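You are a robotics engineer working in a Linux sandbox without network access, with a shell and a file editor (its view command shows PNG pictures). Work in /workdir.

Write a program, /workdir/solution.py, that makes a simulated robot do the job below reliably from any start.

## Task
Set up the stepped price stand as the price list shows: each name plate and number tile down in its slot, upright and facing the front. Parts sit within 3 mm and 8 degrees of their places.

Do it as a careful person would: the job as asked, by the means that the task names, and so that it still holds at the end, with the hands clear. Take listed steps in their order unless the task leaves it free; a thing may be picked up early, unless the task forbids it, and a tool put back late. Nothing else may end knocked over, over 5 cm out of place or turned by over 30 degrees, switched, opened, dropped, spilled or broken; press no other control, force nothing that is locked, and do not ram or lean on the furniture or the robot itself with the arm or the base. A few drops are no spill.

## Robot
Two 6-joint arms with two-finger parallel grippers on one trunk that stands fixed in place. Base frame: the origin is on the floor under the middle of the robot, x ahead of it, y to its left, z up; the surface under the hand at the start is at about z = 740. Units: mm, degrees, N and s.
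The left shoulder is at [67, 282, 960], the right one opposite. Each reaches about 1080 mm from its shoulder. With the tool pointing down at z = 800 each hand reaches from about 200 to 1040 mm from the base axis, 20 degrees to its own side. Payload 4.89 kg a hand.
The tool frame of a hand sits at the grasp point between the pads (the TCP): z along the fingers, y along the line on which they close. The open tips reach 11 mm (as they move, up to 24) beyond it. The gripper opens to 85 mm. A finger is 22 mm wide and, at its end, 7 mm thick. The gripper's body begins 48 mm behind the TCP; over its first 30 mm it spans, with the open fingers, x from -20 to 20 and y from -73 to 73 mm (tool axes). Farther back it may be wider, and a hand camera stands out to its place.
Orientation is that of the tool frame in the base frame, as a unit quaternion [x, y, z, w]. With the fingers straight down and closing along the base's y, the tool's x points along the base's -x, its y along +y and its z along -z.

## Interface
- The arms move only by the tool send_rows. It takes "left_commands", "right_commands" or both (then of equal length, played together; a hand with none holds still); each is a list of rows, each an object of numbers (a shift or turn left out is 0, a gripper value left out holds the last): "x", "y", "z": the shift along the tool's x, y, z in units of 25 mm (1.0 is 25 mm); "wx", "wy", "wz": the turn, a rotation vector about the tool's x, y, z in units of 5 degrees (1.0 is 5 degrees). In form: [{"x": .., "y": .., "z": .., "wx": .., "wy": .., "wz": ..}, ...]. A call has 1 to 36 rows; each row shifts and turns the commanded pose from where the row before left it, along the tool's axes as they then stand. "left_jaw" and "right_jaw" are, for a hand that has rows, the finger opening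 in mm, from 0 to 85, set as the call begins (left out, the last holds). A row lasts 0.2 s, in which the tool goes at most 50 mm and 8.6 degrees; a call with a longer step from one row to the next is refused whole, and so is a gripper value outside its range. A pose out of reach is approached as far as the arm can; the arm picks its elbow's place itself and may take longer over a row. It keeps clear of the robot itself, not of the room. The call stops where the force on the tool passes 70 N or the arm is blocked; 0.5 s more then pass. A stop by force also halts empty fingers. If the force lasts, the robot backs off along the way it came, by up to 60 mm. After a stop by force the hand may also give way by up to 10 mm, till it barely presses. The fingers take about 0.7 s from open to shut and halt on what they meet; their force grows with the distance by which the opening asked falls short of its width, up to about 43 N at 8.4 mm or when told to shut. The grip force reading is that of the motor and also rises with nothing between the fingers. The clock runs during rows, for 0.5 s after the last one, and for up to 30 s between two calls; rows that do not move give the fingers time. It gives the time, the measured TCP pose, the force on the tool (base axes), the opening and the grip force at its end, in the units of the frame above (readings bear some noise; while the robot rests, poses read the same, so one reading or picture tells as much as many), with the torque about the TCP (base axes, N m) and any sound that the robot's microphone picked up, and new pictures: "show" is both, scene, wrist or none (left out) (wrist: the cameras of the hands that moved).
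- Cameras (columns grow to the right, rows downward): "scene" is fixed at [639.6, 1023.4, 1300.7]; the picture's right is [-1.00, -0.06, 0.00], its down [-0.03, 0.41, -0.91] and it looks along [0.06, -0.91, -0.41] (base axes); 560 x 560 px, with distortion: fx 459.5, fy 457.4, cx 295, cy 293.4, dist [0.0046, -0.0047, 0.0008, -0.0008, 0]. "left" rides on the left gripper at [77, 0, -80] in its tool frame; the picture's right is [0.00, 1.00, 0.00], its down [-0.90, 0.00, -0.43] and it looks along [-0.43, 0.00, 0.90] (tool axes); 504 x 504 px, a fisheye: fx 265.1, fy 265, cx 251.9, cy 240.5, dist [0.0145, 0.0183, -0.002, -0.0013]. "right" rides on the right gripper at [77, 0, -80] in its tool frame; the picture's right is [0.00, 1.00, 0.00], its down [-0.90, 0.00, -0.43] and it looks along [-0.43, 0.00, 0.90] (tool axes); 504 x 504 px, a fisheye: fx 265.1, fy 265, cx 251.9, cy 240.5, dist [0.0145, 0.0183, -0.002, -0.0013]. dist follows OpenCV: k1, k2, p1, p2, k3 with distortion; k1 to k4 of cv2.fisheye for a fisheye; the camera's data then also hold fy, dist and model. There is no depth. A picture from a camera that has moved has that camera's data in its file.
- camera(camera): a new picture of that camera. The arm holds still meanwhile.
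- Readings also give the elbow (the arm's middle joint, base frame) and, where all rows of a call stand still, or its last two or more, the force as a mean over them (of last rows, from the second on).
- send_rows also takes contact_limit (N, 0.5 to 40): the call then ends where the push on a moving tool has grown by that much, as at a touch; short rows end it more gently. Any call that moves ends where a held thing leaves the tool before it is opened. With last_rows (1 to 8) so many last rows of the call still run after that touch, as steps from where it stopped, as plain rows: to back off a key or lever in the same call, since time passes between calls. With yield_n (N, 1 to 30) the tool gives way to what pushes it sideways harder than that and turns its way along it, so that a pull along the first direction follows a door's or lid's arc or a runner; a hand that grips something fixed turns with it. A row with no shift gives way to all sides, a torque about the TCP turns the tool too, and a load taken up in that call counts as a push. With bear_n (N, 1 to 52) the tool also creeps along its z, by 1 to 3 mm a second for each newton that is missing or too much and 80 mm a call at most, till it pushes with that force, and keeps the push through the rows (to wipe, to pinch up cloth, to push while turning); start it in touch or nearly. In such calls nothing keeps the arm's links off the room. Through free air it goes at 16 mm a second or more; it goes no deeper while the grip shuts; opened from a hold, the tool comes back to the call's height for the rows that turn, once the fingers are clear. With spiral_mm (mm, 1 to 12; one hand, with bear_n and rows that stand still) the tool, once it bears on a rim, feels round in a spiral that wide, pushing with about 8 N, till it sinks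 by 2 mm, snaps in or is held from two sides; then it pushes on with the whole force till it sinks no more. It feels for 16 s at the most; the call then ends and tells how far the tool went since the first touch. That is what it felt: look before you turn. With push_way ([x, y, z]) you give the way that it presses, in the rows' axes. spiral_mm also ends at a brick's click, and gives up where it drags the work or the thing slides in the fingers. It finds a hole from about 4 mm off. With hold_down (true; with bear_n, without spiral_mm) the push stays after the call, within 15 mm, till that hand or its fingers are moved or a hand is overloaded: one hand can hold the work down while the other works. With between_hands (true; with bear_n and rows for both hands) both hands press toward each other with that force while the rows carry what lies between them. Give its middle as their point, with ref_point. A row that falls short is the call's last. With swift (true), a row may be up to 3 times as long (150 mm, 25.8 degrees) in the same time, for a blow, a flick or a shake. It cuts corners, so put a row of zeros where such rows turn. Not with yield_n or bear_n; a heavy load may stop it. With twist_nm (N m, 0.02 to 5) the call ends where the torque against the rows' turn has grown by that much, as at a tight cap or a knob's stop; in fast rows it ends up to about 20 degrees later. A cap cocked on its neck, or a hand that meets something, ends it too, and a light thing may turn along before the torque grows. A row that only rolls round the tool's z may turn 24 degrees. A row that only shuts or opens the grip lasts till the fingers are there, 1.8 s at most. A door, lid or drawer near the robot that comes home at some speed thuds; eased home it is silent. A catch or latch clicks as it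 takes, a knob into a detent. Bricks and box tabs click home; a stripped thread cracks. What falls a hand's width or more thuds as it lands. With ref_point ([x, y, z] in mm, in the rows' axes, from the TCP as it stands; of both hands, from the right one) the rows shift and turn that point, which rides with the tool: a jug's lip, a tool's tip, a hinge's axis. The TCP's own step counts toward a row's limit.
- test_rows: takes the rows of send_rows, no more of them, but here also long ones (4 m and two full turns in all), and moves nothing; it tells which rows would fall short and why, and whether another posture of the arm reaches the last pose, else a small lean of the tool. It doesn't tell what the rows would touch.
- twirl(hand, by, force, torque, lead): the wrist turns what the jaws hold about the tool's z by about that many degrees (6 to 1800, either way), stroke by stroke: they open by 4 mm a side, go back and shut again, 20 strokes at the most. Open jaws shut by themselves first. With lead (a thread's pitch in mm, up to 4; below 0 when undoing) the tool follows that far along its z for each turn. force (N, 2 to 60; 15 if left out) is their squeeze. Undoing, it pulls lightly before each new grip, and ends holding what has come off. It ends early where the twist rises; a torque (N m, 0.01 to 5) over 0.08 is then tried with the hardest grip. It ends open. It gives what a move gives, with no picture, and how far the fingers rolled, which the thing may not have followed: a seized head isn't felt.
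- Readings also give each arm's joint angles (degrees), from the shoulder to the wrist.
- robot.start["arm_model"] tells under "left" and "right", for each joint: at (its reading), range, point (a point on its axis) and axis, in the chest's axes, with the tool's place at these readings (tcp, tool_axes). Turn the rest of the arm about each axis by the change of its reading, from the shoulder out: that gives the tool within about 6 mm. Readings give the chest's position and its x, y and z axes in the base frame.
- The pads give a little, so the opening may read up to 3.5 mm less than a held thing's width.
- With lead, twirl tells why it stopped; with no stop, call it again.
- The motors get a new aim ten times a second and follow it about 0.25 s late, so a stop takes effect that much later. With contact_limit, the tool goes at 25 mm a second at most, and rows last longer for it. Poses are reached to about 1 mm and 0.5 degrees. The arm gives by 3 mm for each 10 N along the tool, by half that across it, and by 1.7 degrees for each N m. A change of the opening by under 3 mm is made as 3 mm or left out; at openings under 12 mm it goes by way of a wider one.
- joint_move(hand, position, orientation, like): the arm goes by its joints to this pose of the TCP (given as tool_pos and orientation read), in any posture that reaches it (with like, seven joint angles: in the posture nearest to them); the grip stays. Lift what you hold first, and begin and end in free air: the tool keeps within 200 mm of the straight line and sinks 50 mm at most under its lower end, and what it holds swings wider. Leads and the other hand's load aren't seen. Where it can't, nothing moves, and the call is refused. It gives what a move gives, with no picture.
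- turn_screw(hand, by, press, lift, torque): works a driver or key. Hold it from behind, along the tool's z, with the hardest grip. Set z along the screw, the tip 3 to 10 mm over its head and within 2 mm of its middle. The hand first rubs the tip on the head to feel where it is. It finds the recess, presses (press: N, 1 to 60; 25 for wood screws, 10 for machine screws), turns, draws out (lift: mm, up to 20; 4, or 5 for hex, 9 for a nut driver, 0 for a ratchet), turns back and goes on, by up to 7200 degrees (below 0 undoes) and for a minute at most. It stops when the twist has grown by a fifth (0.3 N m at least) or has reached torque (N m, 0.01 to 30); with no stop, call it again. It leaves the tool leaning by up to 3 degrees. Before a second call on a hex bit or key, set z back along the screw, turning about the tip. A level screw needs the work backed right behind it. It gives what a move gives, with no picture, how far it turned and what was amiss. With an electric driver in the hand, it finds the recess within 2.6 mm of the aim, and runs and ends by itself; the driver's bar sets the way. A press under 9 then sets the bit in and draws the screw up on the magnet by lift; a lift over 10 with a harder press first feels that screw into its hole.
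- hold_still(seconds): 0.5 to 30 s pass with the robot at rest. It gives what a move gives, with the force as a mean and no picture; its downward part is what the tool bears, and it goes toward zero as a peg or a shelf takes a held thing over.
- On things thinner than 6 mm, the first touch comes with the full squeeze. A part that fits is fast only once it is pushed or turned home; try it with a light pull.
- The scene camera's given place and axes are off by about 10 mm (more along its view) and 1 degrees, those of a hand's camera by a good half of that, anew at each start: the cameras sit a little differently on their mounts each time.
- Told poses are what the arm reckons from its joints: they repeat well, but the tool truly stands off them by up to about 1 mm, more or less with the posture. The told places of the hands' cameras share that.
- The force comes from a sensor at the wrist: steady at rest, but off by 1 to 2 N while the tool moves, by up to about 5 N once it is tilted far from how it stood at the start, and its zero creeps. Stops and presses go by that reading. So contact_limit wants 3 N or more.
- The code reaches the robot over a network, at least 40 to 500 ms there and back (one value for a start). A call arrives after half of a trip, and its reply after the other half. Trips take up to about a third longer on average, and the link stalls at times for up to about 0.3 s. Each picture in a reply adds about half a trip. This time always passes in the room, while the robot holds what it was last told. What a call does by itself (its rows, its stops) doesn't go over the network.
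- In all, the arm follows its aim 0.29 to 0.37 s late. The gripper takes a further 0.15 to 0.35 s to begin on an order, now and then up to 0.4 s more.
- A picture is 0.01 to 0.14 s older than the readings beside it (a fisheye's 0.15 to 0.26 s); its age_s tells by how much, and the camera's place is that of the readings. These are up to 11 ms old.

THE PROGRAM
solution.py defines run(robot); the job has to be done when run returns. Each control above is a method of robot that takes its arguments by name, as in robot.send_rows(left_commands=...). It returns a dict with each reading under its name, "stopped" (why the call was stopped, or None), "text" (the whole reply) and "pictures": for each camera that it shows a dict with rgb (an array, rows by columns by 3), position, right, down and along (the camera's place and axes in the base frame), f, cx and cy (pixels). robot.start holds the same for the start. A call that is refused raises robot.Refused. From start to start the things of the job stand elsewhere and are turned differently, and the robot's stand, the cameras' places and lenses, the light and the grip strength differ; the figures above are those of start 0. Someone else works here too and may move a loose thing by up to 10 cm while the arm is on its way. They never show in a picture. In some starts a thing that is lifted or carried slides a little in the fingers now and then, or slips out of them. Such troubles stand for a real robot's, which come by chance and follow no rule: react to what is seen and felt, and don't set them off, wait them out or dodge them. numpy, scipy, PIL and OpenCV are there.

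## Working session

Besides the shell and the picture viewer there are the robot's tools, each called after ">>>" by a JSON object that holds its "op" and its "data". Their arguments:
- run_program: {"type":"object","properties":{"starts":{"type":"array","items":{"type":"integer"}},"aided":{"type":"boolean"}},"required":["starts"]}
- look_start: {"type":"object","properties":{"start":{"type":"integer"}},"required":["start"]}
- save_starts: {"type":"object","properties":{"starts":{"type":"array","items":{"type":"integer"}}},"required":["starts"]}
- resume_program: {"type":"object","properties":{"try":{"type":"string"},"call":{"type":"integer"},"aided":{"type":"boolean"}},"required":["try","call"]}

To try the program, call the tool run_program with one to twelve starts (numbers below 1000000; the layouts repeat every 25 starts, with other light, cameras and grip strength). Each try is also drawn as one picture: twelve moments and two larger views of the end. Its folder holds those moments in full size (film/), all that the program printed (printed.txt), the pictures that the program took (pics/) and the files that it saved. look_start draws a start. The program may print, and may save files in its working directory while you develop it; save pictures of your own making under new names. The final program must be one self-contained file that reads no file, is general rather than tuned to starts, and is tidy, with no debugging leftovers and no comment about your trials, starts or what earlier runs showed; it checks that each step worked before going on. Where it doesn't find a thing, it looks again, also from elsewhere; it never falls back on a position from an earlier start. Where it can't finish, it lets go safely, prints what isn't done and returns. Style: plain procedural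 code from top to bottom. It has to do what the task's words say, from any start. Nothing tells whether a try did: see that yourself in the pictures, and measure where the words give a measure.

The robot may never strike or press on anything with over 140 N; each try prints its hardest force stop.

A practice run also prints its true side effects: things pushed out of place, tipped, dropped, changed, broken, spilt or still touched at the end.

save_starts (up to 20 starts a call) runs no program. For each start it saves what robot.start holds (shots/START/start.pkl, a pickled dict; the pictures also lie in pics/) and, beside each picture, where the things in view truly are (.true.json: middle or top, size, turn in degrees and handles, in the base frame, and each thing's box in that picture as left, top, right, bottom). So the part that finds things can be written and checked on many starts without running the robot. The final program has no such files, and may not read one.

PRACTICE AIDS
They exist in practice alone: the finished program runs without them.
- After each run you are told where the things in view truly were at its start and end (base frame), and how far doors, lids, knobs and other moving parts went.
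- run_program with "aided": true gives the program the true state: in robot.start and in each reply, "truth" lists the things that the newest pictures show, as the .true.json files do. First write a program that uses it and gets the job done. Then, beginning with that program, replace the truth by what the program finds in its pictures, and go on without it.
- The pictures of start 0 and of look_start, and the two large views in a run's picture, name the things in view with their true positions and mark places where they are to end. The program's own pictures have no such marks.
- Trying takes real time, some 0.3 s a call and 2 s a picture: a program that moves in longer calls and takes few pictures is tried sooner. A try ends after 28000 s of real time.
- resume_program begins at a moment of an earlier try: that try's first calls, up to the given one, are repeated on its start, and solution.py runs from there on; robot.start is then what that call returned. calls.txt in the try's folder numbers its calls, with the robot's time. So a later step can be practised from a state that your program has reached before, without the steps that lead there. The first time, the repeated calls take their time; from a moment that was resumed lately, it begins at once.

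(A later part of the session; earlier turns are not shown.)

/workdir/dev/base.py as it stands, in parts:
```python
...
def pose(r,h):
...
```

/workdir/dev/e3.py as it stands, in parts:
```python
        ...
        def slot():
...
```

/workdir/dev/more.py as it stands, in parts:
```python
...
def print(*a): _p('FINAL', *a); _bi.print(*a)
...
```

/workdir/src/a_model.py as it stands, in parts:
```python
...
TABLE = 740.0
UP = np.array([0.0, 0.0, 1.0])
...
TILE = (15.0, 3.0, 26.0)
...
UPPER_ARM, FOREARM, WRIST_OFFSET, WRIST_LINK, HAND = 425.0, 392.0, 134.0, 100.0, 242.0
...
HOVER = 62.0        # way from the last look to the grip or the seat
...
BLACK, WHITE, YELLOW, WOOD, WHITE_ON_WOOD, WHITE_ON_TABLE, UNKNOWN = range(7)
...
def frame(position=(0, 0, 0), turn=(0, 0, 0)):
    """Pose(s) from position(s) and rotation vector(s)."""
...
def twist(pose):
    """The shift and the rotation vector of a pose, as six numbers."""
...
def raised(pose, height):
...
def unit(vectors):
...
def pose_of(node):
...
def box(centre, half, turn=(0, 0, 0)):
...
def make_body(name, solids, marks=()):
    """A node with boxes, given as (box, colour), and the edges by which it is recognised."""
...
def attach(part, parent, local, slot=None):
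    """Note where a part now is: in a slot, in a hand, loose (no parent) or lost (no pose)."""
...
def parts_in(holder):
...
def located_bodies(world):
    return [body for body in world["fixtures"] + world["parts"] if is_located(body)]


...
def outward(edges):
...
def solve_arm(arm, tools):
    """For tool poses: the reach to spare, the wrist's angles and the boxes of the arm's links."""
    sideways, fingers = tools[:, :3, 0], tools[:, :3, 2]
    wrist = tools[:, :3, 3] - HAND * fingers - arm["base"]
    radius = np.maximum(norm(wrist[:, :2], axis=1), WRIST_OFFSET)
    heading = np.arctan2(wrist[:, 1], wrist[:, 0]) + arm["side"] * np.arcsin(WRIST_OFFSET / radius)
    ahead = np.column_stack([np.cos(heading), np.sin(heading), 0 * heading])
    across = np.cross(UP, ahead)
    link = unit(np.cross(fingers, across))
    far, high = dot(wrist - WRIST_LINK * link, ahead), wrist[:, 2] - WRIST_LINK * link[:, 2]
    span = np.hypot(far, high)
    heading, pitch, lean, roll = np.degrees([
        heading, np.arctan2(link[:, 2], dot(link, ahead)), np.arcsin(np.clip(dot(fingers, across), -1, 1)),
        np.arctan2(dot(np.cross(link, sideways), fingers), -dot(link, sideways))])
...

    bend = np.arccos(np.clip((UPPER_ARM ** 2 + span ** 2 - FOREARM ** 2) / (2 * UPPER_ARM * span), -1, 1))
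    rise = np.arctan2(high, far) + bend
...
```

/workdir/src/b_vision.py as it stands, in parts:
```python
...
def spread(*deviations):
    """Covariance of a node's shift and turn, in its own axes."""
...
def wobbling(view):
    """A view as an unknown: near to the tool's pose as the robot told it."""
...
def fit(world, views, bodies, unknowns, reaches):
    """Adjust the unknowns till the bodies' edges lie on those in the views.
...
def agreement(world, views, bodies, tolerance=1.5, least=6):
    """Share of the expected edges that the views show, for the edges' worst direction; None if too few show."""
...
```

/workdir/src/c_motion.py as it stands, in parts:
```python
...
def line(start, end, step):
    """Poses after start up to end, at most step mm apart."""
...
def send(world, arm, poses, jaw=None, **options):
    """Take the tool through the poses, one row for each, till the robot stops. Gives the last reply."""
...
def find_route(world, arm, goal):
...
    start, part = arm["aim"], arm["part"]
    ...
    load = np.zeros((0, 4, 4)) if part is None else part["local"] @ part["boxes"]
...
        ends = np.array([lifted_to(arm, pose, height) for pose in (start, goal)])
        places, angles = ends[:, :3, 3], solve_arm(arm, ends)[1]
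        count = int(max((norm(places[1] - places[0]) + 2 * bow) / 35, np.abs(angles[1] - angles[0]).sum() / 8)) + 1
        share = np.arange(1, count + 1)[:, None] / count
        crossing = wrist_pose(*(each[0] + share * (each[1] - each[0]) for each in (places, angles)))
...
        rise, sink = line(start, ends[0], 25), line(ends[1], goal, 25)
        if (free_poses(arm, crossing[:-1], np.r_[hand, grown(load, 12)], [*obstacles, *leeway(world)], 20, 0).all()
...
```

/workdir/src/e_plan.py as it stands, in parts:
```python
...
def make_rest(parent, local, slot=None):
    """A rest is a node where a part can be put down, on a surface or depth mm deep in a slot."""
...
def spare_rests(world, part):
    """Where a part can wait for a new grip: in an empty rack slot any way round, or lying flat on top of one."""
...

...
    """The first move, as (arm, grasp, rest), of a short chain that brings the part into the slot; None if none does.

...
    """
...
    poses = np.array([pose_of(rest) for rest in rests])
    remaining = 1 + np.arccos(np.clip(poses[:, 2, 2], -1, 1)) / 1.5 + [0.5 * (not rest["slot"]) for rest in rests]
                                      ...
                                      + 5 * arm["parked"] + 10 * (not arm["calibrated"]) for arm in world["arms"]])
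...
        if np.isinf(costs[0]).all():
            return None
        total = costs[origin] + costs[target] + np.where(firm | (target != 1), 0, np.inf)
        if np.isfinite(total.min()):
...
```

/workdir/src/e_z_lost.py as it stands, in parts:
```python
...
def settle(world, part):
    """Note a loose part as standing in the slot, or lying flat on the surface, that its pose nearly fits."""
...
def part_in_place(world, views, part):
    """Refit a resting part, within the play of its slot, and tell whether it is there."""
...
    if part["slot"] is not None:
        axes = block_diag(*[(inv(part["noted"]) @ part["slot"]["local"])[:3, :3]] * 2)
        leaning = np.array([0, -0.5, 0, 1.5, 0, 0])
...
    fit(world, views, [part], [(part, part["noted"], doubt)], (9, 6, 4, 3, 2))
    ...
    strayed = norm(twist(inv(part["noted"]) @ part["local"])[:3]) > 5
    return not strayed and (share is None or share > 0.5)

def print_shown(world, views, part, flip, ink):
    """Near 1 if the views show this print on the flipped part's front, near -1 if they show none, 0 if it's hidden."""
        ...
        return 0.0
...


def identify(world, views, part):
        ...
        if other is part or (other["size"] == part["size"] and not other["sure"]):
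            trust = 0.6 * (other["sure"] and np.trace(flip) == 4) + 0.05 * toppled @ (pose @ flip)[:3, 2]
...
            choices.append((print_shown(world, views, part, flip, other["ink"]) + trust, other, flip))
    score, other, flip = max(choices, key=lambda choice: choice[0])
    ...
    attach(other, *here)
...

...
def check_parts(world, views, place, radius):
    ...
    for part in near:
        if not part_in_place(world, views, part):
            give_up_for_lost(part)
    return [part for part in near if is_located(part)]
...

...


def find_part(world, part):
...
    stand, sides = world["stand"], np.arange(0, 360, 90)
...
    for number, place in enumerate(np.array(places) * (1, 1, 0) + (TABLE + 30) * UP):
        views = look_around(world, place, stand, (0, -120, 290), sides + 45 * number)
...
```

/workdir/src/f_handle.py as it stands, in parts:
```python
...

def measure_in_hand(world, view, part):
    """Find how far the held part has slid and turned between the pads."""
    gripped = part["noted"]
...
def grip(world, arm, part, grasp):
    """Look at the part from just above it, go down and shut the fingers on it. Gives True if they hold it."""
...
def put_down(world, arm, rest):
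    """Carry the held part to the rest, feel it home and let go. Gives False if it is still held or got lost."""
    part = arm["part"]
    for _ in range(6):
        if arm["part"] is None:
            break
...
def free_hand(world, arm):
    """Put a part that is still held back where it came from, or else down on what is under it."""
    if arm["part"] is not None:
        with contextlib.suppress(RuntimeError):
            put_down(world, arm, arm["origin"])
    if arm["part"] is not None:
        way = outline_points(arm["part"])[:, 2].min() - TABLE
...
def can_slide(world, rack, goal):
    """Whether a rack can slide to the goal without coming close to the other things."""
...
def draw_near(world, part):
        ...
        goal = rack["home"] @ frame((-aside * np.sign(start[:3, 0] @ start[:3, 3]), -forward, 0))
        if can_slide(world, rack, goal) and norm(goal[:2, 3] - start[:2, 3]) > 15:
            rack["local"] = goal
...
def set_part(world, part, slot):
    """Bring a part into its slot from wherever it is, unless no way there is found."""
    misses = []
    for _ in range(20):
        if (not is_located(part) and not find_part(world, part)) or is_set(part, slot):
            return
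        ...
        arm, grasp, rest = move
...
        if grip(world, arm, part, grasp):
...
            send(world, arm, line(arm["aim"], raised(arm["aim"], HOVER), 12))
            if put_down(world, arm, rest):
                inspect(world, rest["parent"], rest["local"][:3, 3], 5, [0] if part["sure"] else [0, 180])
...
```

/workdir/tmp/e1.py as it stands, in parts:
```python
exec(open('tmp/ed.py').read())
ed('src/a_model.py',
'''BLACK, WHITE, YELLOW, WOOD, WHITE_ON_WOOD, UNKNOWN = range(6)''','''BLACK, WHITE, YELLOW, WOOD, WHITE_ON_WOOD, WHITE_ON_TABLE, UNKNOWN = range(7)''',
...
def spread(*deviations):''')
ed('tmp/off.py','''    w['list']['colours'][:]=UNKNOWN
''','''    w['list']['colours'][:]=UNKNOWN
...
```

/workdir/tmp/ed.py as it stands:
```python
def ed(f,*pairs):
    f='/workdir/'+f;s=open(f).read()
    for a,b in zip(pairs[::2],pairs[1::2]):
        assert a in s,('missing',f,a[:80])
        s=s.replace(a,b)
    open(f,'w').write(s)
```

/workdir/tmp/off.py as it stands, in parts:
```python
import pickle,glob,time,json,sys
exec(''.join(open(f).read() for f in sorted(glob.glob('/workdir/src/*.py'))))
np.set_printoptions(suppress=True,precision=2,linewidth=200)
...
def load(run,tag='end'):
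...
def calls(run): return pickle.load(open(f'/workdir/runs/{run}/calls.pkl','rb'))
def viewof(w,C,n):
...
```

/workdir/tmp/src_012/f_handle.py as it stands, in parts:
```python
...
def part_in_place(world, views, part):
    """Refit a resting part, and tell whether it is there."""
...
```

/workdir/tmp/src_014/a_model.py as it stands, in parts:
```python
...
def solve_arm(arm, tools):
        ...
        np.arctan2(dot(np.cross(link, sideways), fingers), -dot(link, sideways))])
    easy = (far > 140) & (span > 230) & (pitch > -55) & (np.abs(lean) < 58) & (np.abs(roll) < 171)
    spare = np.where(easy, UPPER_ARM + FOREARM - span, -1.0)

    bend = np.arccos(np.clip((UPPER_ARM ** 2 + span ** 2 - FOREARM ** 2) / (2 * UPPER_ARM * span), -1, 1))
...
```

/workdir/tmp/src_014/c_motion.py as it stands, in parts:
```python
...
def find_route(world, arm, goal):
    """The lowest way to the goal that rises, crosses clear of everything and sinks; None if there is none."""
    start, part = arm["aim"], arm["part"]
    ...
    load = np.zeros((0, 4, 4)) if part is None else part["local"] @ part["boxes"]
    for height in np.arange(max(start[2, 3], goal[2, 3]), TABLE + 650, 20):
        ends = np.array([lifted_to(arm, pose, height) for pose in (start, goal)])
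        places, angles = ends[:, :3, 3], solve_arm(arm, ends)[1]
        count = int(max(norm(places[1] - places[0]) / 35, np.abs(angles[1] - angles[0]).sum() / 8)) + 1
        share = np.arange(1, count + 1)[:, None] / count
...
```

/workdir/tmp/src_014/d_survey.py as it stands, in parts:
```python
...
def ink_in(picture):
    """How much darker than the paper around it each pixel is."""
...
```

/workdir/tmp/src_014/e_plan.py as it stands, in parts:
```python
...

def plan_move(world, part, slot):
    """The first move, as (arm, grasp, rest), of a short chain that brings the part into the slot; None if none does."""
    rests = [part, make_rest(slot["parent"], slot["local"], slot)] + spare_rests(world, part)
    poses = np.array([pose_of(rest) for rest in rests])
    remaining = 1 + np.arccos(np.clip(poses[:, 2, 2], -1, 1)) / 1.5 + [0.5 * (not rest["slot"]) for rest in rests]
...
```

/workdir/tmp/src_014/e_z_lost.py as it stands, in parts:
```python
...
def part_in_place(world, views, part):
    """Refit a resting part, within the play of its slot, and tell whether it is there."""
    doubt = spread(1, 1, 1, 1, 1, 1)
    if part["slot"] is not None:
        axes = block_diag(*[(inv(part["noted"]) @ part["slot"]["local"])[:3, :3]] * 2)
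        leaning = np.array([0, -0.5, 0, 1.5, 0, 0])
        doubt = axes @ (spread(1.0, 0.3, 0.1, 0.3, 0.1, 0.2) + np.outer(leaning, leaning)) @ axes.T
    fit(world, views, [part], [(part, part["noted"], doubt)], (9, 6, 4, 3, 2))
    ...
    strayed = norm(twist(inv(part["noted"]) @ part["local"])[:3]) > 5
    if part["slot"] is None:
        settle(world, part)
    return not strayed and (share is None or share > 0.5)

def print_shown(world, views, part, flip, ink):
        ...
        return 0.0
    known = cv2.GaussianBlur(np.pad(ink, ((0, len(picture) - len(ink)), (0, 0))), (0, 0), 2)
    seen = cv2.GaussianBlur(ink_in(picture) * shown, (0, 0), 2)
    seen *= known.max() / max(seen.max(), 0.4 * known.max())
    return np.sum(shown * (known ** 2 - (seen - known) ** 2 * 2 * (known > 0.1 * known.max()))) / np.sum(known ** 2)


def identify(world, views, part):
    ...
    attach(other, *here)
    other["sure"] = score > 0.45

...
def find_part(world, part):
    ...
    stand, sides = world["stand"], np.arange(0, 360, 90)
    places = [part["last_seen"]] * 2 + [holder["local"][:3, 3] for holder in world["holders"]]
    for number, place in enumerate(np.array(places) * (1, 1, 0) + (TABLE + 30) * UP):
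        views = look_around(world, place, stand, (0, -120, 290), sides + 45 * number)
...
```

```bash
cd /workdir && python3 -c "
import pickle
s=pickle.load(open('shots/0/start.pkl','rb'));print(s['arm_model']['left']['range'],s['arm_model']['right']['range'])"
cat > tmp/e2.py <<'EOF'
exec(open('tmp/ed.py').read())
ed('src/a_model.py',
'''    easy = (far > 140) & (span > 230) & (pitch > -55) & (np.abs(lean) < 58) & (np.abs(roll) < 171)
    spare = np.where(easy, UPPER_ARM + FOREARM - span, -1.0)
''','''    spare = np.min([UPPER_ARM + FOREARM - span, (far - 116) / 3, (span - 206) / 3,
                    2 * (pitch + 59), 2 * (62 - np.abs(lean)), 2 * (175 - np.abs(roll))], axis=0)
''')
ed('src/c_motion.py',
'''    for height in np.arange(max(start[2, 3], goal[2, 3]), TABLE + 650, 20):
''','''    low, high = sorted((start[2, 3], goal[2, 3]))
    away = unit((start[:3, 3] + goal[:3, 3] - 2 * arm["base"]) * (1, 1, 0))
    for bow, height in itertools.product((0, 70, 160), np.r_[high:TABLE + 650:20, low:high:40]):
''',
'''        count = int(max(norm(places[1] - places[0]) / 35, np.abs''','''        count = int(max((norm(places[1] - places[0]) + 2 * bow) / 35, np.abs''',
'''        rise, sink = line''','''        crossing[:, :3, 3] += bow * np.sin(np.pi * share) * away
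        rise, sink = line''',
'''"""The lowest way to the goal that rises, crosses clear of everything and sinks; None if there is none."""''',
'''"""A way to the goal that rises, crosses clear of everything, if need be in a bow, and sinks; None if none does."""''')
ed('src/e_plan.py',
'''def plan_move(world, part, slot):
    """The first move, as (arm, grasp, rest), of a short chain that brings the part into the slot; None if none does."""
    rests = [part, make_rest(slot["parent"], slot["local"], slot)] + spare_rests(world, part)
''','''def plan_move(world, part, slot, misses):
    """The first move, as (arm, grasp, rest), of a short chain that brings the part into the slot; None if none does.

    misses holds (arm, tool pose) of grips that came to nothing; grips like them cost more.
    """
    rests = [make_rest(part["parent"], part["noted"]), make_rest(slot["parent"], slot["local"], slot)]
    rests += spare_rests(world, part)
''',
'''        if np.isinf(costs[0]).all():
            return None
''','''            for arm, tool in misses * (number == 0):
                alike = np.sum((poses[0] @ grasps["pose"])[:, :3, :3] * tool[:3, :3], axis=(1, 2)) > 2.6
                costs[0] += np.outer([each is arm for each in world["arms"]], 4 + 8 * alike)
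        if np.isinf(costs[0]).all():
            return None
''')
ed('src/f_handle.py',
'''    with contextlib.suppress(RuntimeError):
        put_down(world, arm, arm["origin"])
''','''    if arm["part"] is not None:
        with contextlib.suppress(RuntimeError):
            put_down(world, arm, arm["origin"])
''',
'''    for _ in range(20):
        if (not is_located''','''    misses = []
    for _ in range(20):
        if (not is_located''',
'plan_move(world, part, slot)','plan_move(world, part, slot, misses)',
'''        if grip(world, arm, part, grasp):
            send(world, arm, line(arm["aim"], raised(arm["aim"], HOVER), 12))
''','''        misses.append((arm, pose_of(part) @ grasp["pose"]))
        if grip(world, arm, part, grasp):
            misses.clear()
            send(world, arm, line(arm["aim"], raised(arm["aim"], HOVER), 12))
''')
ed('src/e_z_lost.py',
'''    doubt = spread(1, 1, 1, 1, 1, 1)
    if part["slot"] is not None:''','''    doubt = spread(2, 0.1, 2, 0.1, 2, 0.1) if abs(part["noted"][2, 1]) > 0.999 else spread(1, 1, 1, 1, 1, 1)
    if part["slot"] is not None:''',
'''        doubt = axes @ (spread(1.0, 0.3, 0.1, 0.3, 0.1, 0.2) + np.outer(leaning, leaning)) @ axes.T''',
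'''        play = 1.0 if part["slot"]["size"] == part["size"] else 2.0
        doubt = axes @ (spread(play, 0.3, 0.1, 0.3, 0.1, 0.2) + np.outer(leaning, leaning)) @ axes.T''',
'''    if part["slot"] is None:
        settle(world, part)
    return not strayed''','''    return not strayed''',
'''    known = cv2.GaussianBlur(np.pad(ink, ((0, len(picture) - len(ink)), (0, 0))), (0, 0), 2)
    seen = cv2.GaussianBlur(ink_in(picture) * shown, (0, 0), 2)
    seen *= known.max() / max(seen.max(), 0.4 * known.max())
    return np.sum(shown * (known ** 2 - (seen - known) ** 2 * 2 * (known > 0.1 * known.max()))) / np.sum(known ** 2)
''','''    shown = cv2.erode(np.uint8(shown), np.ones((3, 3)))
    known = cv2.GaussianBlur(np.pad(ink, ((0, len(picture) - len(ink)), (0, 0))), (0, 0), 1.1)
    seen = shown * cv2.GaussianBlur(shown * ink_in(picture), (0, 0), 1.1)
    shifted = [shown * np.roll(known, shift, (0, 1)) for shift in itertools.product(range(-3, 4), repeat=2)]
    match = max(np.sum(seen * each) / (max(norm(seen), 0.35 * norm(each)) * norm(each) + 1e-9) for each in shifted)
    return (2 * match ** 2 - 1) * np.sum(shown * known ** 2) / np.sum(known ** 2)
''',
'''            trust = 0.6 * (other["sure"] and np.trace(flip) == 4) + 0.05 * toppled @ (pose @ flip)[:3, 2]
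''','''            trust = 0.6 * (other["sure"] and np.trace(flip) == 4) + 0.05 * toppled @ (pose @ flip)[:3, 2]
            trust -= 0 if other["sure"] else norm(pose[:2, 3] - other["last_seen"][:2]) / 5000
''',
'''    other["sure"] = score > 0.45''','''    other["sure"] = score > 0.5''',
'''    places = [part["last_seen"]] * 2 + [holder["local"][:3, 3] for holder in world["holders"]]
''','''    places = [part["last_seen"]] * 2 + search_places(world, part["last_seen"])
''',
'''def find_part(world, part):
    """Look for a lost part, and for any that it knocked, where it was last seen and then round the holders."""''',
'''def search_places(world, first):
    """Places that cover the holders and the table round them, from the first one outward."""
    ring = frame(turn=np.outer(np.arange(0, 360, 30), UP))[:, :3, 0]
    places = np.vstack([holder["local"][:3, 3] + way * ring for holder in world["holders"] for way in (0, 110, 220)])
    chosen = [first]
    for place in places[np.argsort(norm(places - first, axis=1))]:
        if place[0] > 250 and all(norm(place[:2] - other[:2]) > 210 for other in chosen):
            chosen.append(place)
    return chosen[1:]


def find_part(world, part):
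    """Look for a lost part, and for any that it knocked, where it was last seen and then farther and farther off."""''')
EOF
python3 tmp/e2.py && ./build.sh
cat > tmp/t29.py <<'EOF'
# in-hand measurement against the truth
exec(open('tmp/off.py').read().replace('/workdir/src/','/workdir/'+(__import__('os').environ.get('SRC','src'))+'/'))
E=[]
for run in sys.argv[1].split(','):
    w,x=load(run);C=calls(run)
    for n,h,mount,noted,label,F,P in pickle.load(open(f'runs/{run}/hands.pkl','rb')):
        for f,q in zip(w['fixtures'],F): f['local']=q
        for p,q in zip(w['parts'],P): attach(p,None,q)
        v=viewof(w,C,n);a=v['arm'];a['mount']['local']=mount;p=[p for p in w['parts'] if p['label']==label][0];attach(p,a,noted)
        measure_in_hand(w,v,p)
        T=[t for t in C[n][2]['truth'] if sorted(t['size'])==sorted(2*np.array(p['size']))]
        if not T: continue
        t=min(T,key=lambda t:norm(t['centre']-pose_of(p)[:3,3]));d=pose_of(p)[:3,:3].T@(t['centre']-pose_of(p)[:3,3])
        if norm(d)>28: continue
        face=abs(noted[1,1])>.9
        if face: E.append(d)
        if not face or np.abs(d).max()>1.8: print(run,n,label,face,d.round(1),twist(inv(noted)@p['local']).round(1),agreement(w,[v],[p],1.))
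E=np.abs(E);print(len(E),E.mean(0),np.percentile(E,95,axis=0))
EOF
(SRC=tmp/src_014 python3 tmp/t29.py 014_start0,014_start1,014_start6,014_start7 > tmp/o1.txt 2>&1;  python3 tmp/t29.py 014_start0,014_start1,014_start6,014_start7 > tmp/o2.txt 2>&1; wait); cut -c5-120 tmp/o1.txt; echo; cut -c5-120 tmp/o2.txt
```

```text
[[-170.0, 170.0], [-95.0, 112.0], [0.0, 0.0], [2.0, 164.0], [-66.0, 273.0], [-170.0, 170.0], [-175.0, 175.0]] [[-170.0, 170.0], [-95.0, 112.0], [0.0, 0.0], [2.0, 164.0], [-66.0, 273.0], [-170.0, 170.0], [-175.0, 175.0]]
1709 solution.py
start0 95 X-SALADA#18 False [-0.4  0.9 -0.5] [ 0.4 -0.6 -0.3  0.  -0.1  0.2] 1.0
start0 114 X-SALADA#18 False [ 2.6 -0.7  0.6] [-1.7  0.3  0.1 -0.1  0.1 -0.5] 0.5294117647058824
start0 210 MARMITEX#19 False [ 0.7 -0.4 -0.3] [-0.2  0.5 -0.4  0.2 -0.3 -0.2] 0.5464285714285714
start0 229 MARMITEX#19 False [ 1.6  0.5 -0.9] [-0.2 -0.5 -0.3 -0.   0.2 -0. ] 1.0
start0 248 MARMITEX#19 False [ 2.9 -0.8  0.1] [-2.2 -0.1  0.  -0.2  0.1 -0.3] 0.7647058823529411
start0 472 8#12 False [ 0.2 -0.5  0.2] [-0.4 -0.4 -0.5 -0.3 -0.1  0. ] 0.8368421052631578
start0 488 8#12 False [ 0.2  0.3 -0.1] [-0.1 -0.4 -0.7 -0.3 -0.1  0. ] 0.8803827751196173
start0 504 8#12 False [0.4 0.8 0.6] [-0.4 -1.  -0.6 -0.4 -0.2  0. ] 0.8916666666666666
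start0 520 8#12 False [0.9 0.3 0.2] [-0.3 -0.4 -0.7 -0.4 -0.1  0. ] 0.8916666666666666
start0 536 8#12 False [ 0.5  1.1 -1.4] [-0.2 -1.   0.5  0.1  0.  -0. ] 0.8787878787878788
start0 552 8#12 False [ 0.7 -0.2  0.2] [-0.2 -0.3 -0.8 -0.6 -0.2 -0. ] 0.7833333333333333
start0 568 8#12 False [ 0.3  1.4 -1.5] [ 0.  -1.3  0.3  0.2 -0.  -0. ] 1.0
start0 584 8#12 False [ 0.3  1.  -1.1] [ 0.1 -0.7  0.3  0.1 -0.1 -0. ] 1.0
start0 600 8#12 False [ 0.1  0.7 -0.2] [-0.1 -1.  -0.7  0.  -0.1 -0. ] 0.8516746411483254
start0 616 8#12 False [-0.2  0.8  0.3] [-0.3 -0.6 -0.5 -0.2 -0.2  0. ] 0.7833333333333333
start0 632 8#12 False [-0.1  1.3 -1.1] [ 0.1 -1.2  0.1  0.1  0.  -0. ] 1.0
start0 648 8#12 False [ 0.7 -0.4  0.2] [-0.3  0.1 -0.7 -0.3 -0.1  0. ] 0.8916666666666666
start0 664 8#12 False [-0.4  1.6 -1.5] [ 0.1 -1.3  0.5  0.1 -0.1 -0. ] 1.0
start0 680 8#12 False [ 0.1 -0.6 -0.2] [-0.3  0.7 -0.8 -0.4 -0.1 -0. ] 0.71
start0 696 8#12 False [ 0.1  1.2 -1.6] [ 0.1 -1.6  0.6  0.2 -0.1 -0. ] 1.0
start0 712 8#12 False [-0.  -0.1 -0. ] [-0.3 -0.5 -1.  -0.6 -0.1  0. ] 0.8916666666666666
start0 728 8#12 False [-0.1  0.5  0.1] [-0.3 -0.7 -0.8 -0.2 -0.2  0. ] 0.8916666666666666
start0 744 8#12 False [ 0.5  1.2 -1.6] [-0.1 -1.4 -0.1 -0.   0.  -0. ] 1.0
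start0 760 8#12 False [ 0.8 -0.2  0.1] [-0.2 -0.3 -0.8 -0.5 -0.1 -0. ] 0.8916666666666666
start0 913 0#0 False [-0.4 -1.2 -0.3] [-0.1 -0.1 -0.4 -0.   0.  -0. ] 0.5535714285714286
start1 118 X-SALADA#18 False [-3.1 -0.4 -1.2] [ 2.7 -0.4  0.3  0.   0.2 -0.2] 1.0
start1 181 MARMITEX#19 False [ 1.9  1.1 -1.4] [-1.6 -0.1  0.7 -0.2 -0.2 -0.1] 0.7666666666666666
start1 352 8#12 False [-0.5 -1.2 -1.4] [ 1.2  0.5  0.6 -0.  -0.   0.4] 0.7916666666666666
start1 370 8#12 False [1.1 0.5 0.1] [-0.3 -0.7 -0.8 -0.5  0.2 -0. ] 1.0
start1 499 1#4 False [-6.4  1.5 -0. ] [ 5.4 -0.7 -0.1 -0.2 -0.  -0.3] 0.53
start1 517 1#4 True [2.2 0.5 0.3] [-0.  -0.3 -1.3 -0.1  0.  -0.1] 1.0
start1 605 9#14 True [ 2.  -0.2 -0.5] [ 0.3  0.2  0.6 -0.2 -0.2 -0.1] 1.0
start1 684 9#13 True [ 1.4 -0.5  4.4] [-0.1  0.2 -4.3  0.   0.1 -0.1] 0.8104575163398693
start1 724 0#0 True [-0.2 -0.6  2.3] [-0.1  0.1 -1.7 -0.3  0.1 -0. ] 0.805
start1 764 0#0 True [ 0.5 -0.1  2.7] [-0.1  0.1 -1.9 -0.2 -0.  -0. ] 0.9349999999999999
start6 130 QUILO#16 False [-0.2  1.1  0.6] [-0.8 -0.1 -0.4  0.  -0.   0. ] 1.0
start6 541 4#7 False [0.6 2.1 0.9] [ 0.2 -1.6  0.5  0.2 -0.  -0. ] 1.0
start7 95 X-SALADA#18 True [-0.1 -1.4  2. ] [ 0.7  0.1 -1.9 -0.  -0.   0. ] 1.0
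start7 168 QUILO#16 False [-4.5  0.3  0.4] [ 5.3  0.6 -0.   0.  -0.1  0. ] 1.0
start7 184 QUILO#16 True [ 2.1 -0.8 -1.1] [ 0.3  0.2 -0.9  0.1 -0.1 -0.2] 0.9287925696594428
start7 377 9#14 False [0.9 2.2 0.5] [ 0.1 -3.8 -0.6 -1.8  0.  -0. ] 0.55625
0.62 0.55 0.76] [1.73 1.2  2.03]

start0 95 X-SALADA#18 False [-0.3  0.9 -0.5] [ 0.4 -0.6 -0.3  0.  -0.1  0.2] 1.0
start0 114 X-SALADA#18 False [ 2.6 -0.7  0.6] [-1.7  0.3  0.1 -0.1  0.1 -0.5] 0.5294117647058824
start0 210 MARMITEX#19 False [ 0.5 -0.8 -0.5] [-0.1  0.8 -0.3  0.1  0.1 -0.6] 0.5321428571428571
start0 229 MARMITEX#19 False [ 1.6  0.5 -0.9] [-0.2 -0.5 -0.3 -0.   0.2 -0. ] 1.0
start0 248 MARMITEX#19 False [ 2.9 -0.8  0.1] [-2.2 -0.1  0.  -0.2  0.1 -0.3] 0.7647058823529411
start0 472 8#12 False [ 0.3 -0.3  0.3] [-0.4 -0.5 -0.6 -0.3 -0.2  0. ] 1.0
start0 488 8#12 False [ 0.3  0.3 -0. ] [-0.1 -0.4 -0.7 -0.3 -0.1  0. ] 1.0
start0 504 8#12 False [0.5 0.9 0.6] [-0.4 -1.1 -0.7 -0.4 -0.2  0. ] 1.0
start0 520 8#12 False [0.9 0.3 0.2] [-0.3 -0.4 -0.7 -0.4 -0.2  0. ] 0.8916666666666666
start0 536 8#12 False [ 0.5  1.1 -1.4] [-0.2 -1.   0.5  0.1  0.  -0. ] 0.8787878787878788
start0 552 8#12 False [ 0.7 -0.2  0.2] [-0.2 -0.3 -0.8 -0.6 -0.2 -0. ] 0.7833333333333333
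start0 568 8#12 False [ 0.3  1.3 -1.4] [ 0.  -1.1  0.2  0.2 -0.  -0. ] 0.8787878787878788
start0 584 8#12 False [ 0.3  1.  -1.1] [ 0.1 -0.7  0.3  0.1 -0.1 -0. ] 1.0
start0 600 8#12 False [ 0.1  0.6 -0.1] [-0.2 -0.9 -0.8 -0.3 -0.2 -0. ] 1.0
start0 616 8#12 False [-0.2  0.8  0.3] [-0.3 -0.6 -0.5 -0.2 -0.2  0. ] 0.7833333333333333
start0 632 8#12 False [-0.1  1.3 -1.1] [ 0.1 -1.2  0.1  0.1  0.  -0. ] 1.0
start0 648 8#12 False [ 0.7 -0.4  0.2] [-0.3  0.1 -0.7 -0.3 -0.1  0. ] 0.8916666666666666
start0 664 8#12 False [-0.4  1.2 -1.3] [ 0.1 -1.   0.3  0.2 -0.1 -0. ] 0.8787878787878788
start0 680 8#12 False [ 0.1 -0.6 -0.2] [-0.3  0.7 -0.8 -0.4 -0.1 -0. ] 0.71
start0 696 8#12 False [ 0.1  1.2 -1.6] [ 0.2 -1.6  0.6  0.2 -0.1 -0. ] 1.0
start0 712 8#12 False [-0.  -0.1  0. ] [-0.3 -0.5 -1.  -0.6 -0.1  0. ] 0.8916666666666666
start0 728 8#12 False [-0.   0.2 -0.1] [-0.3 -0.5 -0.7 -0.4 -0.2  0. ] 1.0
start0 744 8#12 False [ 0.5  1.2 -1.6] [-0.1 -1.4 -0.1 -0.   0.  -0. ] 1.0
start0 760 8#12 False [ 0.8 -0.2  0.1] [-0.2 -0.3 -0.8 -0.5 -0.1 -0. ] 0.8916666666666666
start0 913 0#0 False [-0.4 -0.6  0.1] [-0.1 -0.7 -0.8 -0.1  0.   0. ] 1.0
start1 118 X-SALADA#18 False [-3.1 -0.4 -1.2] [ 2.7 -0.4  0.3  0.   0.2 -0.2] 1.0
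start1 181 MARMITEX#19 False [ 1.9  1.1 -1.4] [-1.6 -0.1  0.7 -0.2 -0.2 -0.1] 0.7666666666666666
start1 352 8#12 False [-0.2 -1.  -1.3] [ 0.8  0.4  0.5 -0.   0.   0.1] 0.7916666666666666
start1 370 8#12 False [ 1.1 -1.   1.3] [-0.2  0.8 -2.   0.7  0.1 -0. ] 0.8727272727272727
start1 499 1#4 False [-6.4  1.5 -0. ] [ 5.4 -0.7 -0.1 -0.2 -0.  -0.3] 0.53
start1 517 1#4 True [2.3 0.5 0.4] [-0.1 -0.3 -1.4 -0.1  0.1 -0.1] 1.0
start1 605 9#14 True [ 2.  -0.2 -0.5] [ 0.3  0.2  0.6 -0.2 -0.2 -0.1] 1.0
start1 684 9#13 True [ 1.3 -0.5  4.5] [-0.   0.2 -4.4  0.   0.1 -0.1] 0.8104575163398693
start1 724 0#0 True [-0.2 -0.6  2.3] [-0.1  0.1 -1.7 -0.3  0.1 -0. ] 0.805
start1 764 0#0 True [ 0.5 -0.1  2.7] [-0.1  0.1 -1.9 -0.2 -0.  -0. ] 0.9349999999999999
start6 130 QUILO#16 False [-0.2  1.1  0.6] [-0.8 -0.1 -0.4  0.  -0.   0. ] 1.0
start6 371 8#12 True [ 0.2 -0.1  3.2] [ 0.1 -0.2 -3.  -0.  -0.  -0. ] 0.7777777777777778
start6 541 4#7 False [0.6 2.1 0.9] [ 0.2 -1.6  0.5  0.2 -0.  -0. ] 1.0
start7 95 X-SALADA#18 True [-0.1 -1.4  2. ] [ 0.7  0.1 -1.9 -0.  -0.   0. ] 1.0
start7 168 QUILO#16 False [-4.5  0.3  0.4] [ 5.3  0.6 -0.   0.  -0.1  0. ] 1.0
start7 184 QUILO#16 True [ 2.1 -0.8 -1.1] [ 0.3  0.2 -0.9  0.1 -0.1 -0.2] 0.9287925696594428
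start7 377 9#14 False [ 1.  -1.6 -0.2] [0. 0. 0. 0. 0. 0.] 0.21250000000000002
0.62 0.55 0.84] [1.73 1.19 2.39]
```

```bash
cd /workdir && cat > tmp/e3.py <<'EOF'
exec(open('tmp/ed.py').read())
ed('src/f_handle.py',
'''    for _ in range(6):
        if arm["part"] is None:''','''    for failures in range(6):
        if arm["part"] is None:''',
'''        measure_in_hand(world, view, part)
''','''        if failures or arm["grasp"]["width"] == 2 * part["size"][1]:
            measure_in_hand(world, view, part)
''')
EOF
python3 tmp/e3.py
cat > tmp/t30.py <<'EOF'
# agreement of parts assumed to stand in their slots, against the truth
exec(open('tmp/off.py').read())
good=[];single=[]
for f in sorted(glob.glob('runs/014*/snap_lost*.pkl')):
    run,tag=f.split('/')[1],f.split('snap_')[1][:-4]
    w,x=load(run,tag);V=x['views'];a=x['args']
    if a[1]<100: continue
    T=list({tuple(t['centre']):t for t in x['truth'] if min(t['size'])==6}.values())
    for h in w['holders']:
      for k,s in enumerate(h['slots']):
        P=pose_of(s)
        if norm(P[:2,3]-a[0][:2])>180 or not T: continue
        t=min(T,key=lambda t:norm(t['centre']-P[:3,3]));d=norm(t['centre']-P[:3,3]);p=s['part'];fake=p is None
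        if fake:
            if d>15: continue
            p=make_body('tile',[(box((0,0,0),s['size']),WHITE if s['size']==TILE else YELLOW)]);p.update(size=s['size'],slot=None,label='?');w['parts'].append(p);attach(p,h,s['local'],s)
        part_in_place(w,V,p);g=agreement(w,V,[p],2.);e=[agreement(w,[v],[p],2.) for v in V]
        if g is not None:
            if d<15 and 12<t['tilt']<80: print('TIPPED',run[4:],tag[4:],k,t['tilt'],'%.2f'%g,np.round([q or -1 for q in e],2))
            else:
                good.append(g);single+=[q for q in e if q is not None]
                if g<.7: print('ok?',run[4:],tag[4:],h['name'],k,p['label'],t['tilt'] if d<15 else None,'%.2f'%g,np.round([q or -1 for q in e],2))
        if fake: attach(p,None,None);w['parts'].pop()
print(len(good),np.percentile(good,[0,1,5,10,50]),np.percentile(single,[0,1,5,10,50]))
for run,N in (('014_start1',[824,928,932,1000]),('014_start6',[716])):
    w,x=load(run,'lost821' if run[-1]=='1' else 'end');C=calls(run)
    for n in N:
        v=viewof(w,C,n);fit(w,[v],located_bodies(w),[wobbling(v)],(5,3,2,1.5));print(n,[(p['label'],round(g,2)) for p in parts_in(w['stand']) if (g:=(part_in_place(w,[v],p),agreement(w,[v],[p],2.))[1]) is not None and g<.8])
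EOF
python3 tmp/t30.py | sed 's/np.float64//g'
```

```text
TIPPED start0 446 10 65 0.42 [0.26 0.67 0.17 1.  ]
TIPPED start0 455 10 65 0.55 [0.2 1.  0.2 1. ]
ok? start0 894 tile rack 9 ? 90 0.05 [-1.    0.15 -1.   -1.  ]
TIPPED start1 327 13 37 0.45 [0.16 0.7  0.28 1.  ]
TIPPED start1 335 13 37 0.36 [0.1  1.   0.32 1.  ]
TIPPED start1 431 13 37 0.36 [0.27 1.   0.08 0.27]
ok? start1 431 tile rack 14 ? 0 0.65 [1.   0.56 0.4  0.81]
ok? start1 481 tile rack 9 5#9 None 0.66 [1.   1.   0.71 0.31]
TIPPED start1 481 13 36 0.37 [0.32 1.   0.04 0.36]
ok? start1 481 tile rack 14 ? 0 0.58 [1.   0.6  0.35 0.65]
ok? start1 490 tile rack 9 5#9 None 0.66 [1.   1.   0.71 0.31]
TIPPED start1 490 13 36 0.41 [0.37 1.   0.04 0.31]
ok? start1 490 tile rack 14 ? 0 0.58 [1.   0.6  0.35 0.65]
TIPPED start1 548 13 36 0.30 [0.16 1.   0.04 0.15]
ok? start1 548 tile rack 14 ? 0 0.67 [1.   0.6  0.4  0.88]
TIPPED start1 572 13 36 0.29 [0.17 0.44 0.25 1.  ]
TIPPED start1 580 13 36 0.29 [0.17 0.44 0.25 1.  ]
TIPPED start1 588 13 36 0.29 [0.17 0.44 0.25 1.  ]
TIPPED start6 211 8 37 0.62 [0.56 1.   0.44 0.6 ]
TIPPED start6 324 8 37 0.23 [0.35 0.47 0.2  0.2 ]
ok? start6 324 tile rack 11 ? 99 0.27 [0.09 0.06 0.63 0.2 ]
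TIPPED start6 332 8 37 0.23 [0.35 0.47 0.2  0.2 ]
ok? start6 332 tile rack 11 ? 99 0.50 [0.11 0.24 1.   0.88]
TIPPED start6 382 4 39 0.35 [0.32 0.68 0.27 0.63]
TIPPED start6 382 8 37 0.47 [0.36 0.56 1.   0.29]
ok? start6 526 tile rack 6 ? 90 0.28 [0.06 0.39 0.11 0.42]
414 [0.05 0.58 0.78 0.85 0.98] [0.   0.39 0.71 0.85 1.  ]
824 [('5#8', (0.75)), ('4#7', (0.5))]
928 [('5#8', (0.75))]
932 [('0#1', (0.66))]
1000 [('5#8', (0.75))]
716 []
```

```bash
cd /workdir && cat > tmp/e4.py <<'EOF'
exec(open('tmp/ed.py').read())
ed('src/e_z_lost.py',
'(share is None or share > 0.5)','(share is None or share > (0.65 if len(views) > 2 else 0.5))',
'''        if not part_in_place(world, views, part):
            give_up''','''        if not part_in_place(world, views, part) and print_shown(world, views, part, np.eye(4), part["ink"]) < 0.75:
            give_up''')
EOF
python3 tmp/e4.py; cat tmp/drop.py; ls tmp/fail*
```

```text
# offline: drop parts in my own mujoco model of the table, then see whether the planner finds a way back
exec(open('tmp/off.py').read())
import mujoco
def q4(P): return ' '.join(map(str,Rotation.from_matrix(P[:3,:3]).as_quat()[[3,0,1,2]]))
def geom(P,h): return f'<geom type="box" pos="{" ".join(map(str,P[:3,3]/1e3))}" quat="{q4(P)}" size="{" ".join(str(x/1e3) for x in h)}"/>'
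def carve(H):
    g=[]
    for b,c in zip(H['boxes'],H['colours']):
        h=norm(b[:3,:3],axis=0);lo,hi=b[:3,3]-h,b[:3,3]+h
        S=[s for s in H['slots'] if lo[1]<s['local'][1,3]<hi[1]] if c!=WHITE else []
        def add(l,u): g.append(geom(H['local']@frame(np.add(l,u)/2),np.subtract(u,l)/2))
        if not S: add(lo,hi);continue
        z=hi[2]-S[0]['depth'];add(lo,(*hi[:2],z));y=lo[1];play=2 if c==WOOD else .7
        for yy in sorted({s['local'][1,3] for s in S}):
            add((lo[0],y,z),(hi[0],yy-3.65,hi[2]));y=yy+3.65;x=lo[0]
            for s in S:
                if s['local'][1,3]==yy: add((x,yy-3.65,z),(s['local'][0,3]-s['size'][0]-play,y,hi[2]));x=s['local'][0,3]+s['size'][0]+play
            add((x,yy-3.65,z),(hi[0],y,hi[2]))
        add((lo[0],y,z),hi)
    return g
def scene(w,extra=''):
    g=['<geom type="plane" pos="0 0 0.74" size="3 3 1"/>']+sum([carve(H) for H in w['holders']],[])
    b=w['list']['boxes'][0];h=norm(b[:3,:3],axis=0);g.append(geom(w['list']['local']@(b/[*h,1]),h))
    for p in w['parts']:
        P=pose_of(p);g.append(f'<body pos="{" ".join(map(str,P[:3,3]/1e3))}" quat="{q4(P)}"><freejoint/>{geom(np.eye(4),p["size"])}</body>')
    m=mujoco.MjModel.from_xml_string('<mujoco><option timestep="0.001" cone="elliptic"/><default><geom friction="0.6" solref="0.005 0.8"/></default><worldbody>'+''.join(g)+extra+'</worldbody></mujoco>')
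    return m,mujoco.MjData(m)
def readback(w,d):
    moved=[]
    for i,p in enumerate(w['parts']):
        q=d.qpos[7*i:7*i+7];P=frame(q[:3]*1e3,Rotation.from_quat(q[[4,5,6,3]]).as_rotvec(degrees=True))
        if norm(P[:3,3]-pose_of(p)[:3,3])>4: moved.append((p,P));attach(p,None,None)
    for p,P in moved: attach(p,None,P);settle(w,p)
    return [p for p,_ in moved]
def fall(w,p,v,rng):
    m,d=scene(w);i=[q is p for q in w['parts']].index(True)
    d.qvel[6*i:6*i+6]=np.r_[v/1e3+rng.normal(size=3)*.012,rng.normal(size=3)*.8]
    mujoco.mj_step(m,d,1300);return readback(w,d)
out=[]
def grip(w,a,p,g):
    a['calibrated']=True;a['grasp']=g;a['jaw']=g['width']+SLACK
    T=pose_of(p)@g['pose']
    if not travel(w,a,backed(T,HOVER)): out.append('NOROUTE1');return False
    send(w,a,line(a['aim'],T,20),jaw=g['width']);a.update(part=p,origin=make_rest(p['parent'],p['noted'],p['slot']));attach(p,a,inv(g['pose']))
    out.append('%s%s%d/%d'%(p['label'][:2],'.' if a['side']>0 else 'R',round(lean(T)),g['width']));return True
def put_down(w,a,r):
    p=a['part']
    if p is None: return False
    T=pose_of(r)@inv(p['local'])
    if p is w.get('victim'):
        w['victim']=None;R=np.concatenate([[a['aim']],find_route(w,a,lifted_to(a,raised(T,HOVER),TABLE+230))])
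        k=rng.integers(1,len(R)) if rng.random()>NEAR else rng.integers(1,7)
        attach(p,None,blend(R[k-1],R[k],rng.random())@p['local']);a['part']=None;a['aim']=R[k]
        mv=fall(w,p,(R[k]-R[k-1])[:3,3]*5,rng);P=pose_of(p)
        out.append('[DROP %s on %s%s z%d tilt%d +%d]'%(p['label'],p['parent'] and p['parent']['name'],' slot'*(p['slot'] is not None),P[2,3],np.degrees(np.arccos(min(1,abs(P[2,1])))),len(mv)-1));return False
    if not travel(w,a,raised(T,HOVER)): out.append('NOROUTE2')
    send(w,a,line(a['aim'],T,20));attach(p,r['parent'],r['local'],r['slot']);let_go(w,a);return True
def send(w,a,poses,jaw=None,**k):
    a['aim']=a['local']=poses[-1]
    if jaw is not None: a['jaw']=jaw
    return {'stopped':None}
def inspect(*a): pass
def find_again(w,r): out.append(str(twist(inv(r['home'])@r['local'])[:2].round()))
NEAR=float(sys.argv[2])
if len(sys.argv)>3: exec(open(sys.argv[3]).read())
for i in eval(sys.argv[1]):
    rng=np.random.default_rng(i);w,jobs=layout(i);t=time.time();n=rng.integers(19) if i<1000 else rng.integers(4)
    for p,s in jobs[:n]: attach(p,s['parent'],s['local'],s)
    w['victim']=jobs[n][0];out.clear();set_part(w,*jobs[n])
    if not is_set(*jobs[n]) or any(p['slot'] is None for p in w['parts']):
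        out.append('LATER')
        for _ in range(2):
            for p,s in jobs: set_part(w,p,s)
        if not all(is_set(*j) for j in jobs): out.append('FAIL '+str([(p['label'],twist(p['local']).round()) for p,s in jobs if not is_set(p,s)][:2]));pickle.dump(({k:v for k,v in w.items() if k not in('robot','grasps')},jobs),open(f'tmp/fail{i}.pkl','wb'))
    print(i,' '.join(x for x in out[:60] if not x.endswith('0/6')),round(time.time()-t),flush=True)
tmp/fail1007.pkl
tmp/fail1013.pkl
tmp/fail1015.pkl
tmp/fail1017.pkl
tmp/fail15.pkl
tmp/fail41.pkl
```

```bash
cd /workdir && rm tmp/fail*.pkl; export OMP_NUM_THREADS=1 OPENBLAS_NUM_THREADS=1; (timeout 560 python3 tmp/drop.py "[1007,1013,1015,1017]+list(range(1025,1050))" 0.7 > tmp/o1.txt 2>&1 & timeout 560 python3 tmp/drop.py "[15,41]+list(range(50,110))" 0.6 > tmp/o2.txt 2>&1; wait); wc -l tmp/o1.txt tmp/o2.txt; grep -hE "LATER|NOROUTE|Error" tmp/o1.txt tmp/o2.txt | cut -c1-150,400-
```

```text
   0 tmp/o1.txt
  43 tmp/o2.txt
  43 total
15 [DROP 9 on stand z782 tilt64 +0] LATER FAIL [('9', array([172.,  58.,  43., -25.,  -8.,  36.]))] 4
41 [DROP 9 on stand z782 tilt59 +0] LATER 9.15/6 0.15/6 FAIL [('9', array([ 97., -65.,  42.,  26., -87., -21.]))] 126
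76 [DROP 0 on stand z782 tilt90 +0] LATER FAIL [('0', array([ 80., -54.,  43.,  -1., -90.,  -1.]))] 5
77 [DROP X-SALADA on plate rack z761 tilt0 +0] LATER [ 40. -60.] X-.45/52 X-.45/6 40
```

```bash
cd /workdir && cat > tmp/e5.py <<'EOF'
exec(open('tmp/ed.py').read())
ed('src/f_handle.py',
'if can_slide(world, rack, goal) and norm(goal[:2, 3] - start[:2, 3]) > 15:','if (inv(start) @ goal)[1, 3] < -12 and can_slide(world, rack, goal):')
EOF
python3 tmp/e5.py; export OMP_NUM_THREADS=1 OPENBLAS_NUM_THREADS=1; (timeout 570 python3 tmp/drop.py "[1007,1013]+list(range(1025,1050))" 0.7 > tmp/o1.txt 2>&1 & timeout 570 python3 tmp/drop.py "[1015,1017]+list(range(1050,1080))" 0.7 > tmp/o2.txt 2>&1; wait); cat tmp/o1.txt tmp/o2.txt | cut -c1-220
```

```text
1007 CO.15/6 [DROP COXINHA on plate rack z761 tilt0 +0] [ 20. -20.] [ 20. -40.] [  0. -60.] CO.0/52 CO.45/52 CO.45/6 27
1013 [DROP COXINHA on plate rack z761 tilt0 +0] [ 20. -40.] [ 20. -60.] [ 20. -80.] [  40. -100.] LATER MA.15/6 QU.15/6 CO.45/52 CO.45/6 47
1025 MA.45/6 [DROP MARMITEX on plate rack z761 tilt0 +0] MA.15/52 MA.45/52 MA.45/6 11
1026 [DROP MARMITEX on plate rack z778 tilt75 +0] MA.15/6 1
1027 [ 40. -60.] [DROP MARMITEX on plate rack z761 tilt0 +0] MA.45/52 MA.45/6 10
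1028 [ 20. -80.] MA.15/6 [DROP MARMITEX on plate rack z761 tilt0 +0] MA.45/52 MA.45/6 12
1029 [DROP MARMITEX on stand z822 tilt51 +0] LATER 0.15/6 FAIL [('MARMITEX', array([-71., -11.,  82., 142.,  -0.,  -0.]))] 8
1030 [DROP X-SALADA on plate rack z761 tilt0 +0] X-.45/52 X-.45/6 4
1031 [DROP QUILO on stand z855 tilt56 +0] QU.34/6 1
1032 [DROP X-SALADA on plate rack z761 tilt0 +0] X-.15/52 X-.45/52 X-.45/6 9
1033 [ 20. -40.] [DROP MARMITEX on stand z851 tilt41 +0] LATER QU.15/6 6.15/6 FAIL [('MARMITEX', array([-97.,  26., 111., -49.,  -0.,   0.]))] 24
1034 [ 20. -40.] [DROP MARMITEX on plate rack z761 tilt0 +0] MA.45/52 MA.45/6 7
1035 [DROP COXINHA on plate rack z761 tilt0 +0] [ 20. -40.] [ -0. -60.] [  0. -80.] CO.0/52 CO.45/52 CO.45/6 30
1036 [DROP X-SALADA on plate rack z761 tilt0 +0] X-.45/52 X-.45/6 5
1037 [DROP X-SALADA on plate rack z761 tilt0 +0] X-.30/52 X-.45/52 X-.45/6 9
1038 [DROP X-SALADA on plate rack z761 tilt0 +0] X-.0/52 X-.45/52 X-.45/6 8
1039 [ -0. -20.] [DROP MARMITEX on plate rack z761 tilt0 +0] MA.0/52 MA.45/52 MA.45/6 MA.15/6 14
1040 [DROP X-SALADA on stand z818 tilt89 +0] X-.9/6 3
1041 [DROP QUILO on plate rack z761 tilt0 +0] QU.45/52 QU.45/6 6
1042 [DROP QUILO on plate rack z761 tilt0 +0] QU.45/52 QU.45/6 4
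1043 [DROP MARMITEX on plate rack z777 tilt89 +0] MA.6/6 1
1044 [DROP X-SALADA on plate rack z761 tilt0 +0] X-.0/52 X-.45/52 X-.45/6 10
1045 [ 20. -40.] [DROP MARMITEX on plate rack z783 tilt90 +0] 3
1046 [DROP COXINHA on plate rack z778 tilt89 +0] CO.6/6 1
1047 CO.15/6 [DROP COXINHA on plate rack z784 tilt87 +0] CO.15/6 2
1048 [DROP MARMITEX on plate rack z761 tilt0 +0] MA.45/52 MA.45/6 5
1049 [DROP QUILO on plate rack slot z772 tilt90 +0] 1
1015 [  40. -100.] MA.15/6 [DROP MARMITEX on plate rack z761 tilt0 +0] MA.45/52 MA.45/6 11
1017 [DROP QUILO on None z743 tilt0 +0] LATER 0.15/6 FAIL [('QUILO', array([669., 609., 743.,  70., -68., -68.]))] 8
1050 [DROP X-SALADA on plate rack slot z772 tilt90 +0] 2
1051 [DROP COXINHA on plate rack z761 tilt0 +0] CO.0/52 CO.45/52 CO.45/6 5
1052 [ 40. -60.] [DROP MARMITEX on plate rack z761 tilt0 +0] MA.45/52 MA.45/6 10
1053 [DROP X-SALADA on plate rack z759 tilt15 +0] X-.16/52 X-.45/52 X-.45/6 X-.15/6 12
1054 [DROP X-SALADA on plate rack z784 tilt88 +0] X-.1/6 1
1055 [DROP X-SALADA on plate rack z783 tilt90 +0] 1
1056 [DROP MARMITEX on plate rack z783 tilt89 +0] 1
1057 [DROP QUILO on plate rack slot z772 tilt90 +0] 2
1058 QU.15/6 [DROP QUILO on plate rack z761 tilt0 +0] QU.45/52 QU.45/6 8
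1059 [ 20. -40.] [DROP MARMITEX on plate rack z778 tilt73 +0] MA.22/6 4
1060 [DROP COXINHA on plate rack z780 tilt54 +0] LATER [ 20. -80.] QU.15/6 8.15/6 9.15/6 [  20. -100.] CO.45/6 28
1061 QU.15/6 [DROP QUILO on plate rack z761 tilt0 +0] QU.45/52 QU.45/6 16
1062 [DROP QUILO on plate rack z761 tilt0 +0] QU.45/52 QU.45/6 14
1063 [DROP X-SALADA on stand z805 tilt4 +0] X-.4/52 X-.45/52 X-.45/6 8
1064 [DROP QUILO on plate rack z778 tilt89 +0] QU.7/6 1
1065 [DROP QUILO on plate rack z761 tilt0 +0] QU.0/52 QU.45/52 QUR45/6 31
1066 [DROP QUILO on plate rack z784 tilt87 +0] 1
1067 [DROP COXINHA on stand z787 tilt48 +0] LATER 0.15/6 FAIL [('COXINHA', array([-86., -60.,  48., -42.,   2.,  -1.]))] 10
1068 [DROP COXINHA on stand z766 tilt79 +0] 1
1069 [DROP MARMITEX on stand slot z842 tilt90 +0] 1
1070 [DROP COXINHA on plate rack z761 tilt0 +0] [ 20. -20.] [ 20. -40.] [ 20. -60.] [ 20. -80.] [  20. -100.] LATER MA.15/6 CO.45/52 NOROUTE1 NOROUTE1 NOROUTE1 NOROUTE1 NOROUTE1 NOROUTE1 NOROUTE1 NOROUTE1 NOROUTE1 NOROUT
1071 [DROP MARMITEX on plate rack z784 tilt88 +0] MA.2/6 1
1072 [DROP QUILO on plate rack z761 tilt0 +0] QU.45/52 QU.45/6 20
1073 [DROP X-SALADA on plate rack z783 tilt89 +0] 1
1074 [DROP MARMITEX on plate rack z761 tilt0 +0] MA.45/52 NOROUTE2 MA.45/6 3
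1075 [DROP QUILO on stand z858 tilt89 +0] 1
1076 [DROP X-SALADA on plate rack z783 tilt89 +0] 1
1077 [ 40. -60.] [DROP MARMITEX on plate rack z783 tilt89 +0] 5
1078 [DROP QUILO on plate rack z761 tilt0 +0] QU.45/52 QUR45/6 21
1079 [DROP COXINHA on None z743 tilt0 +0] LATER 0.15/6 FAIL [('COXINHA', array([419., 424., 743.,  90.,   9.,   9.]))] 9
```

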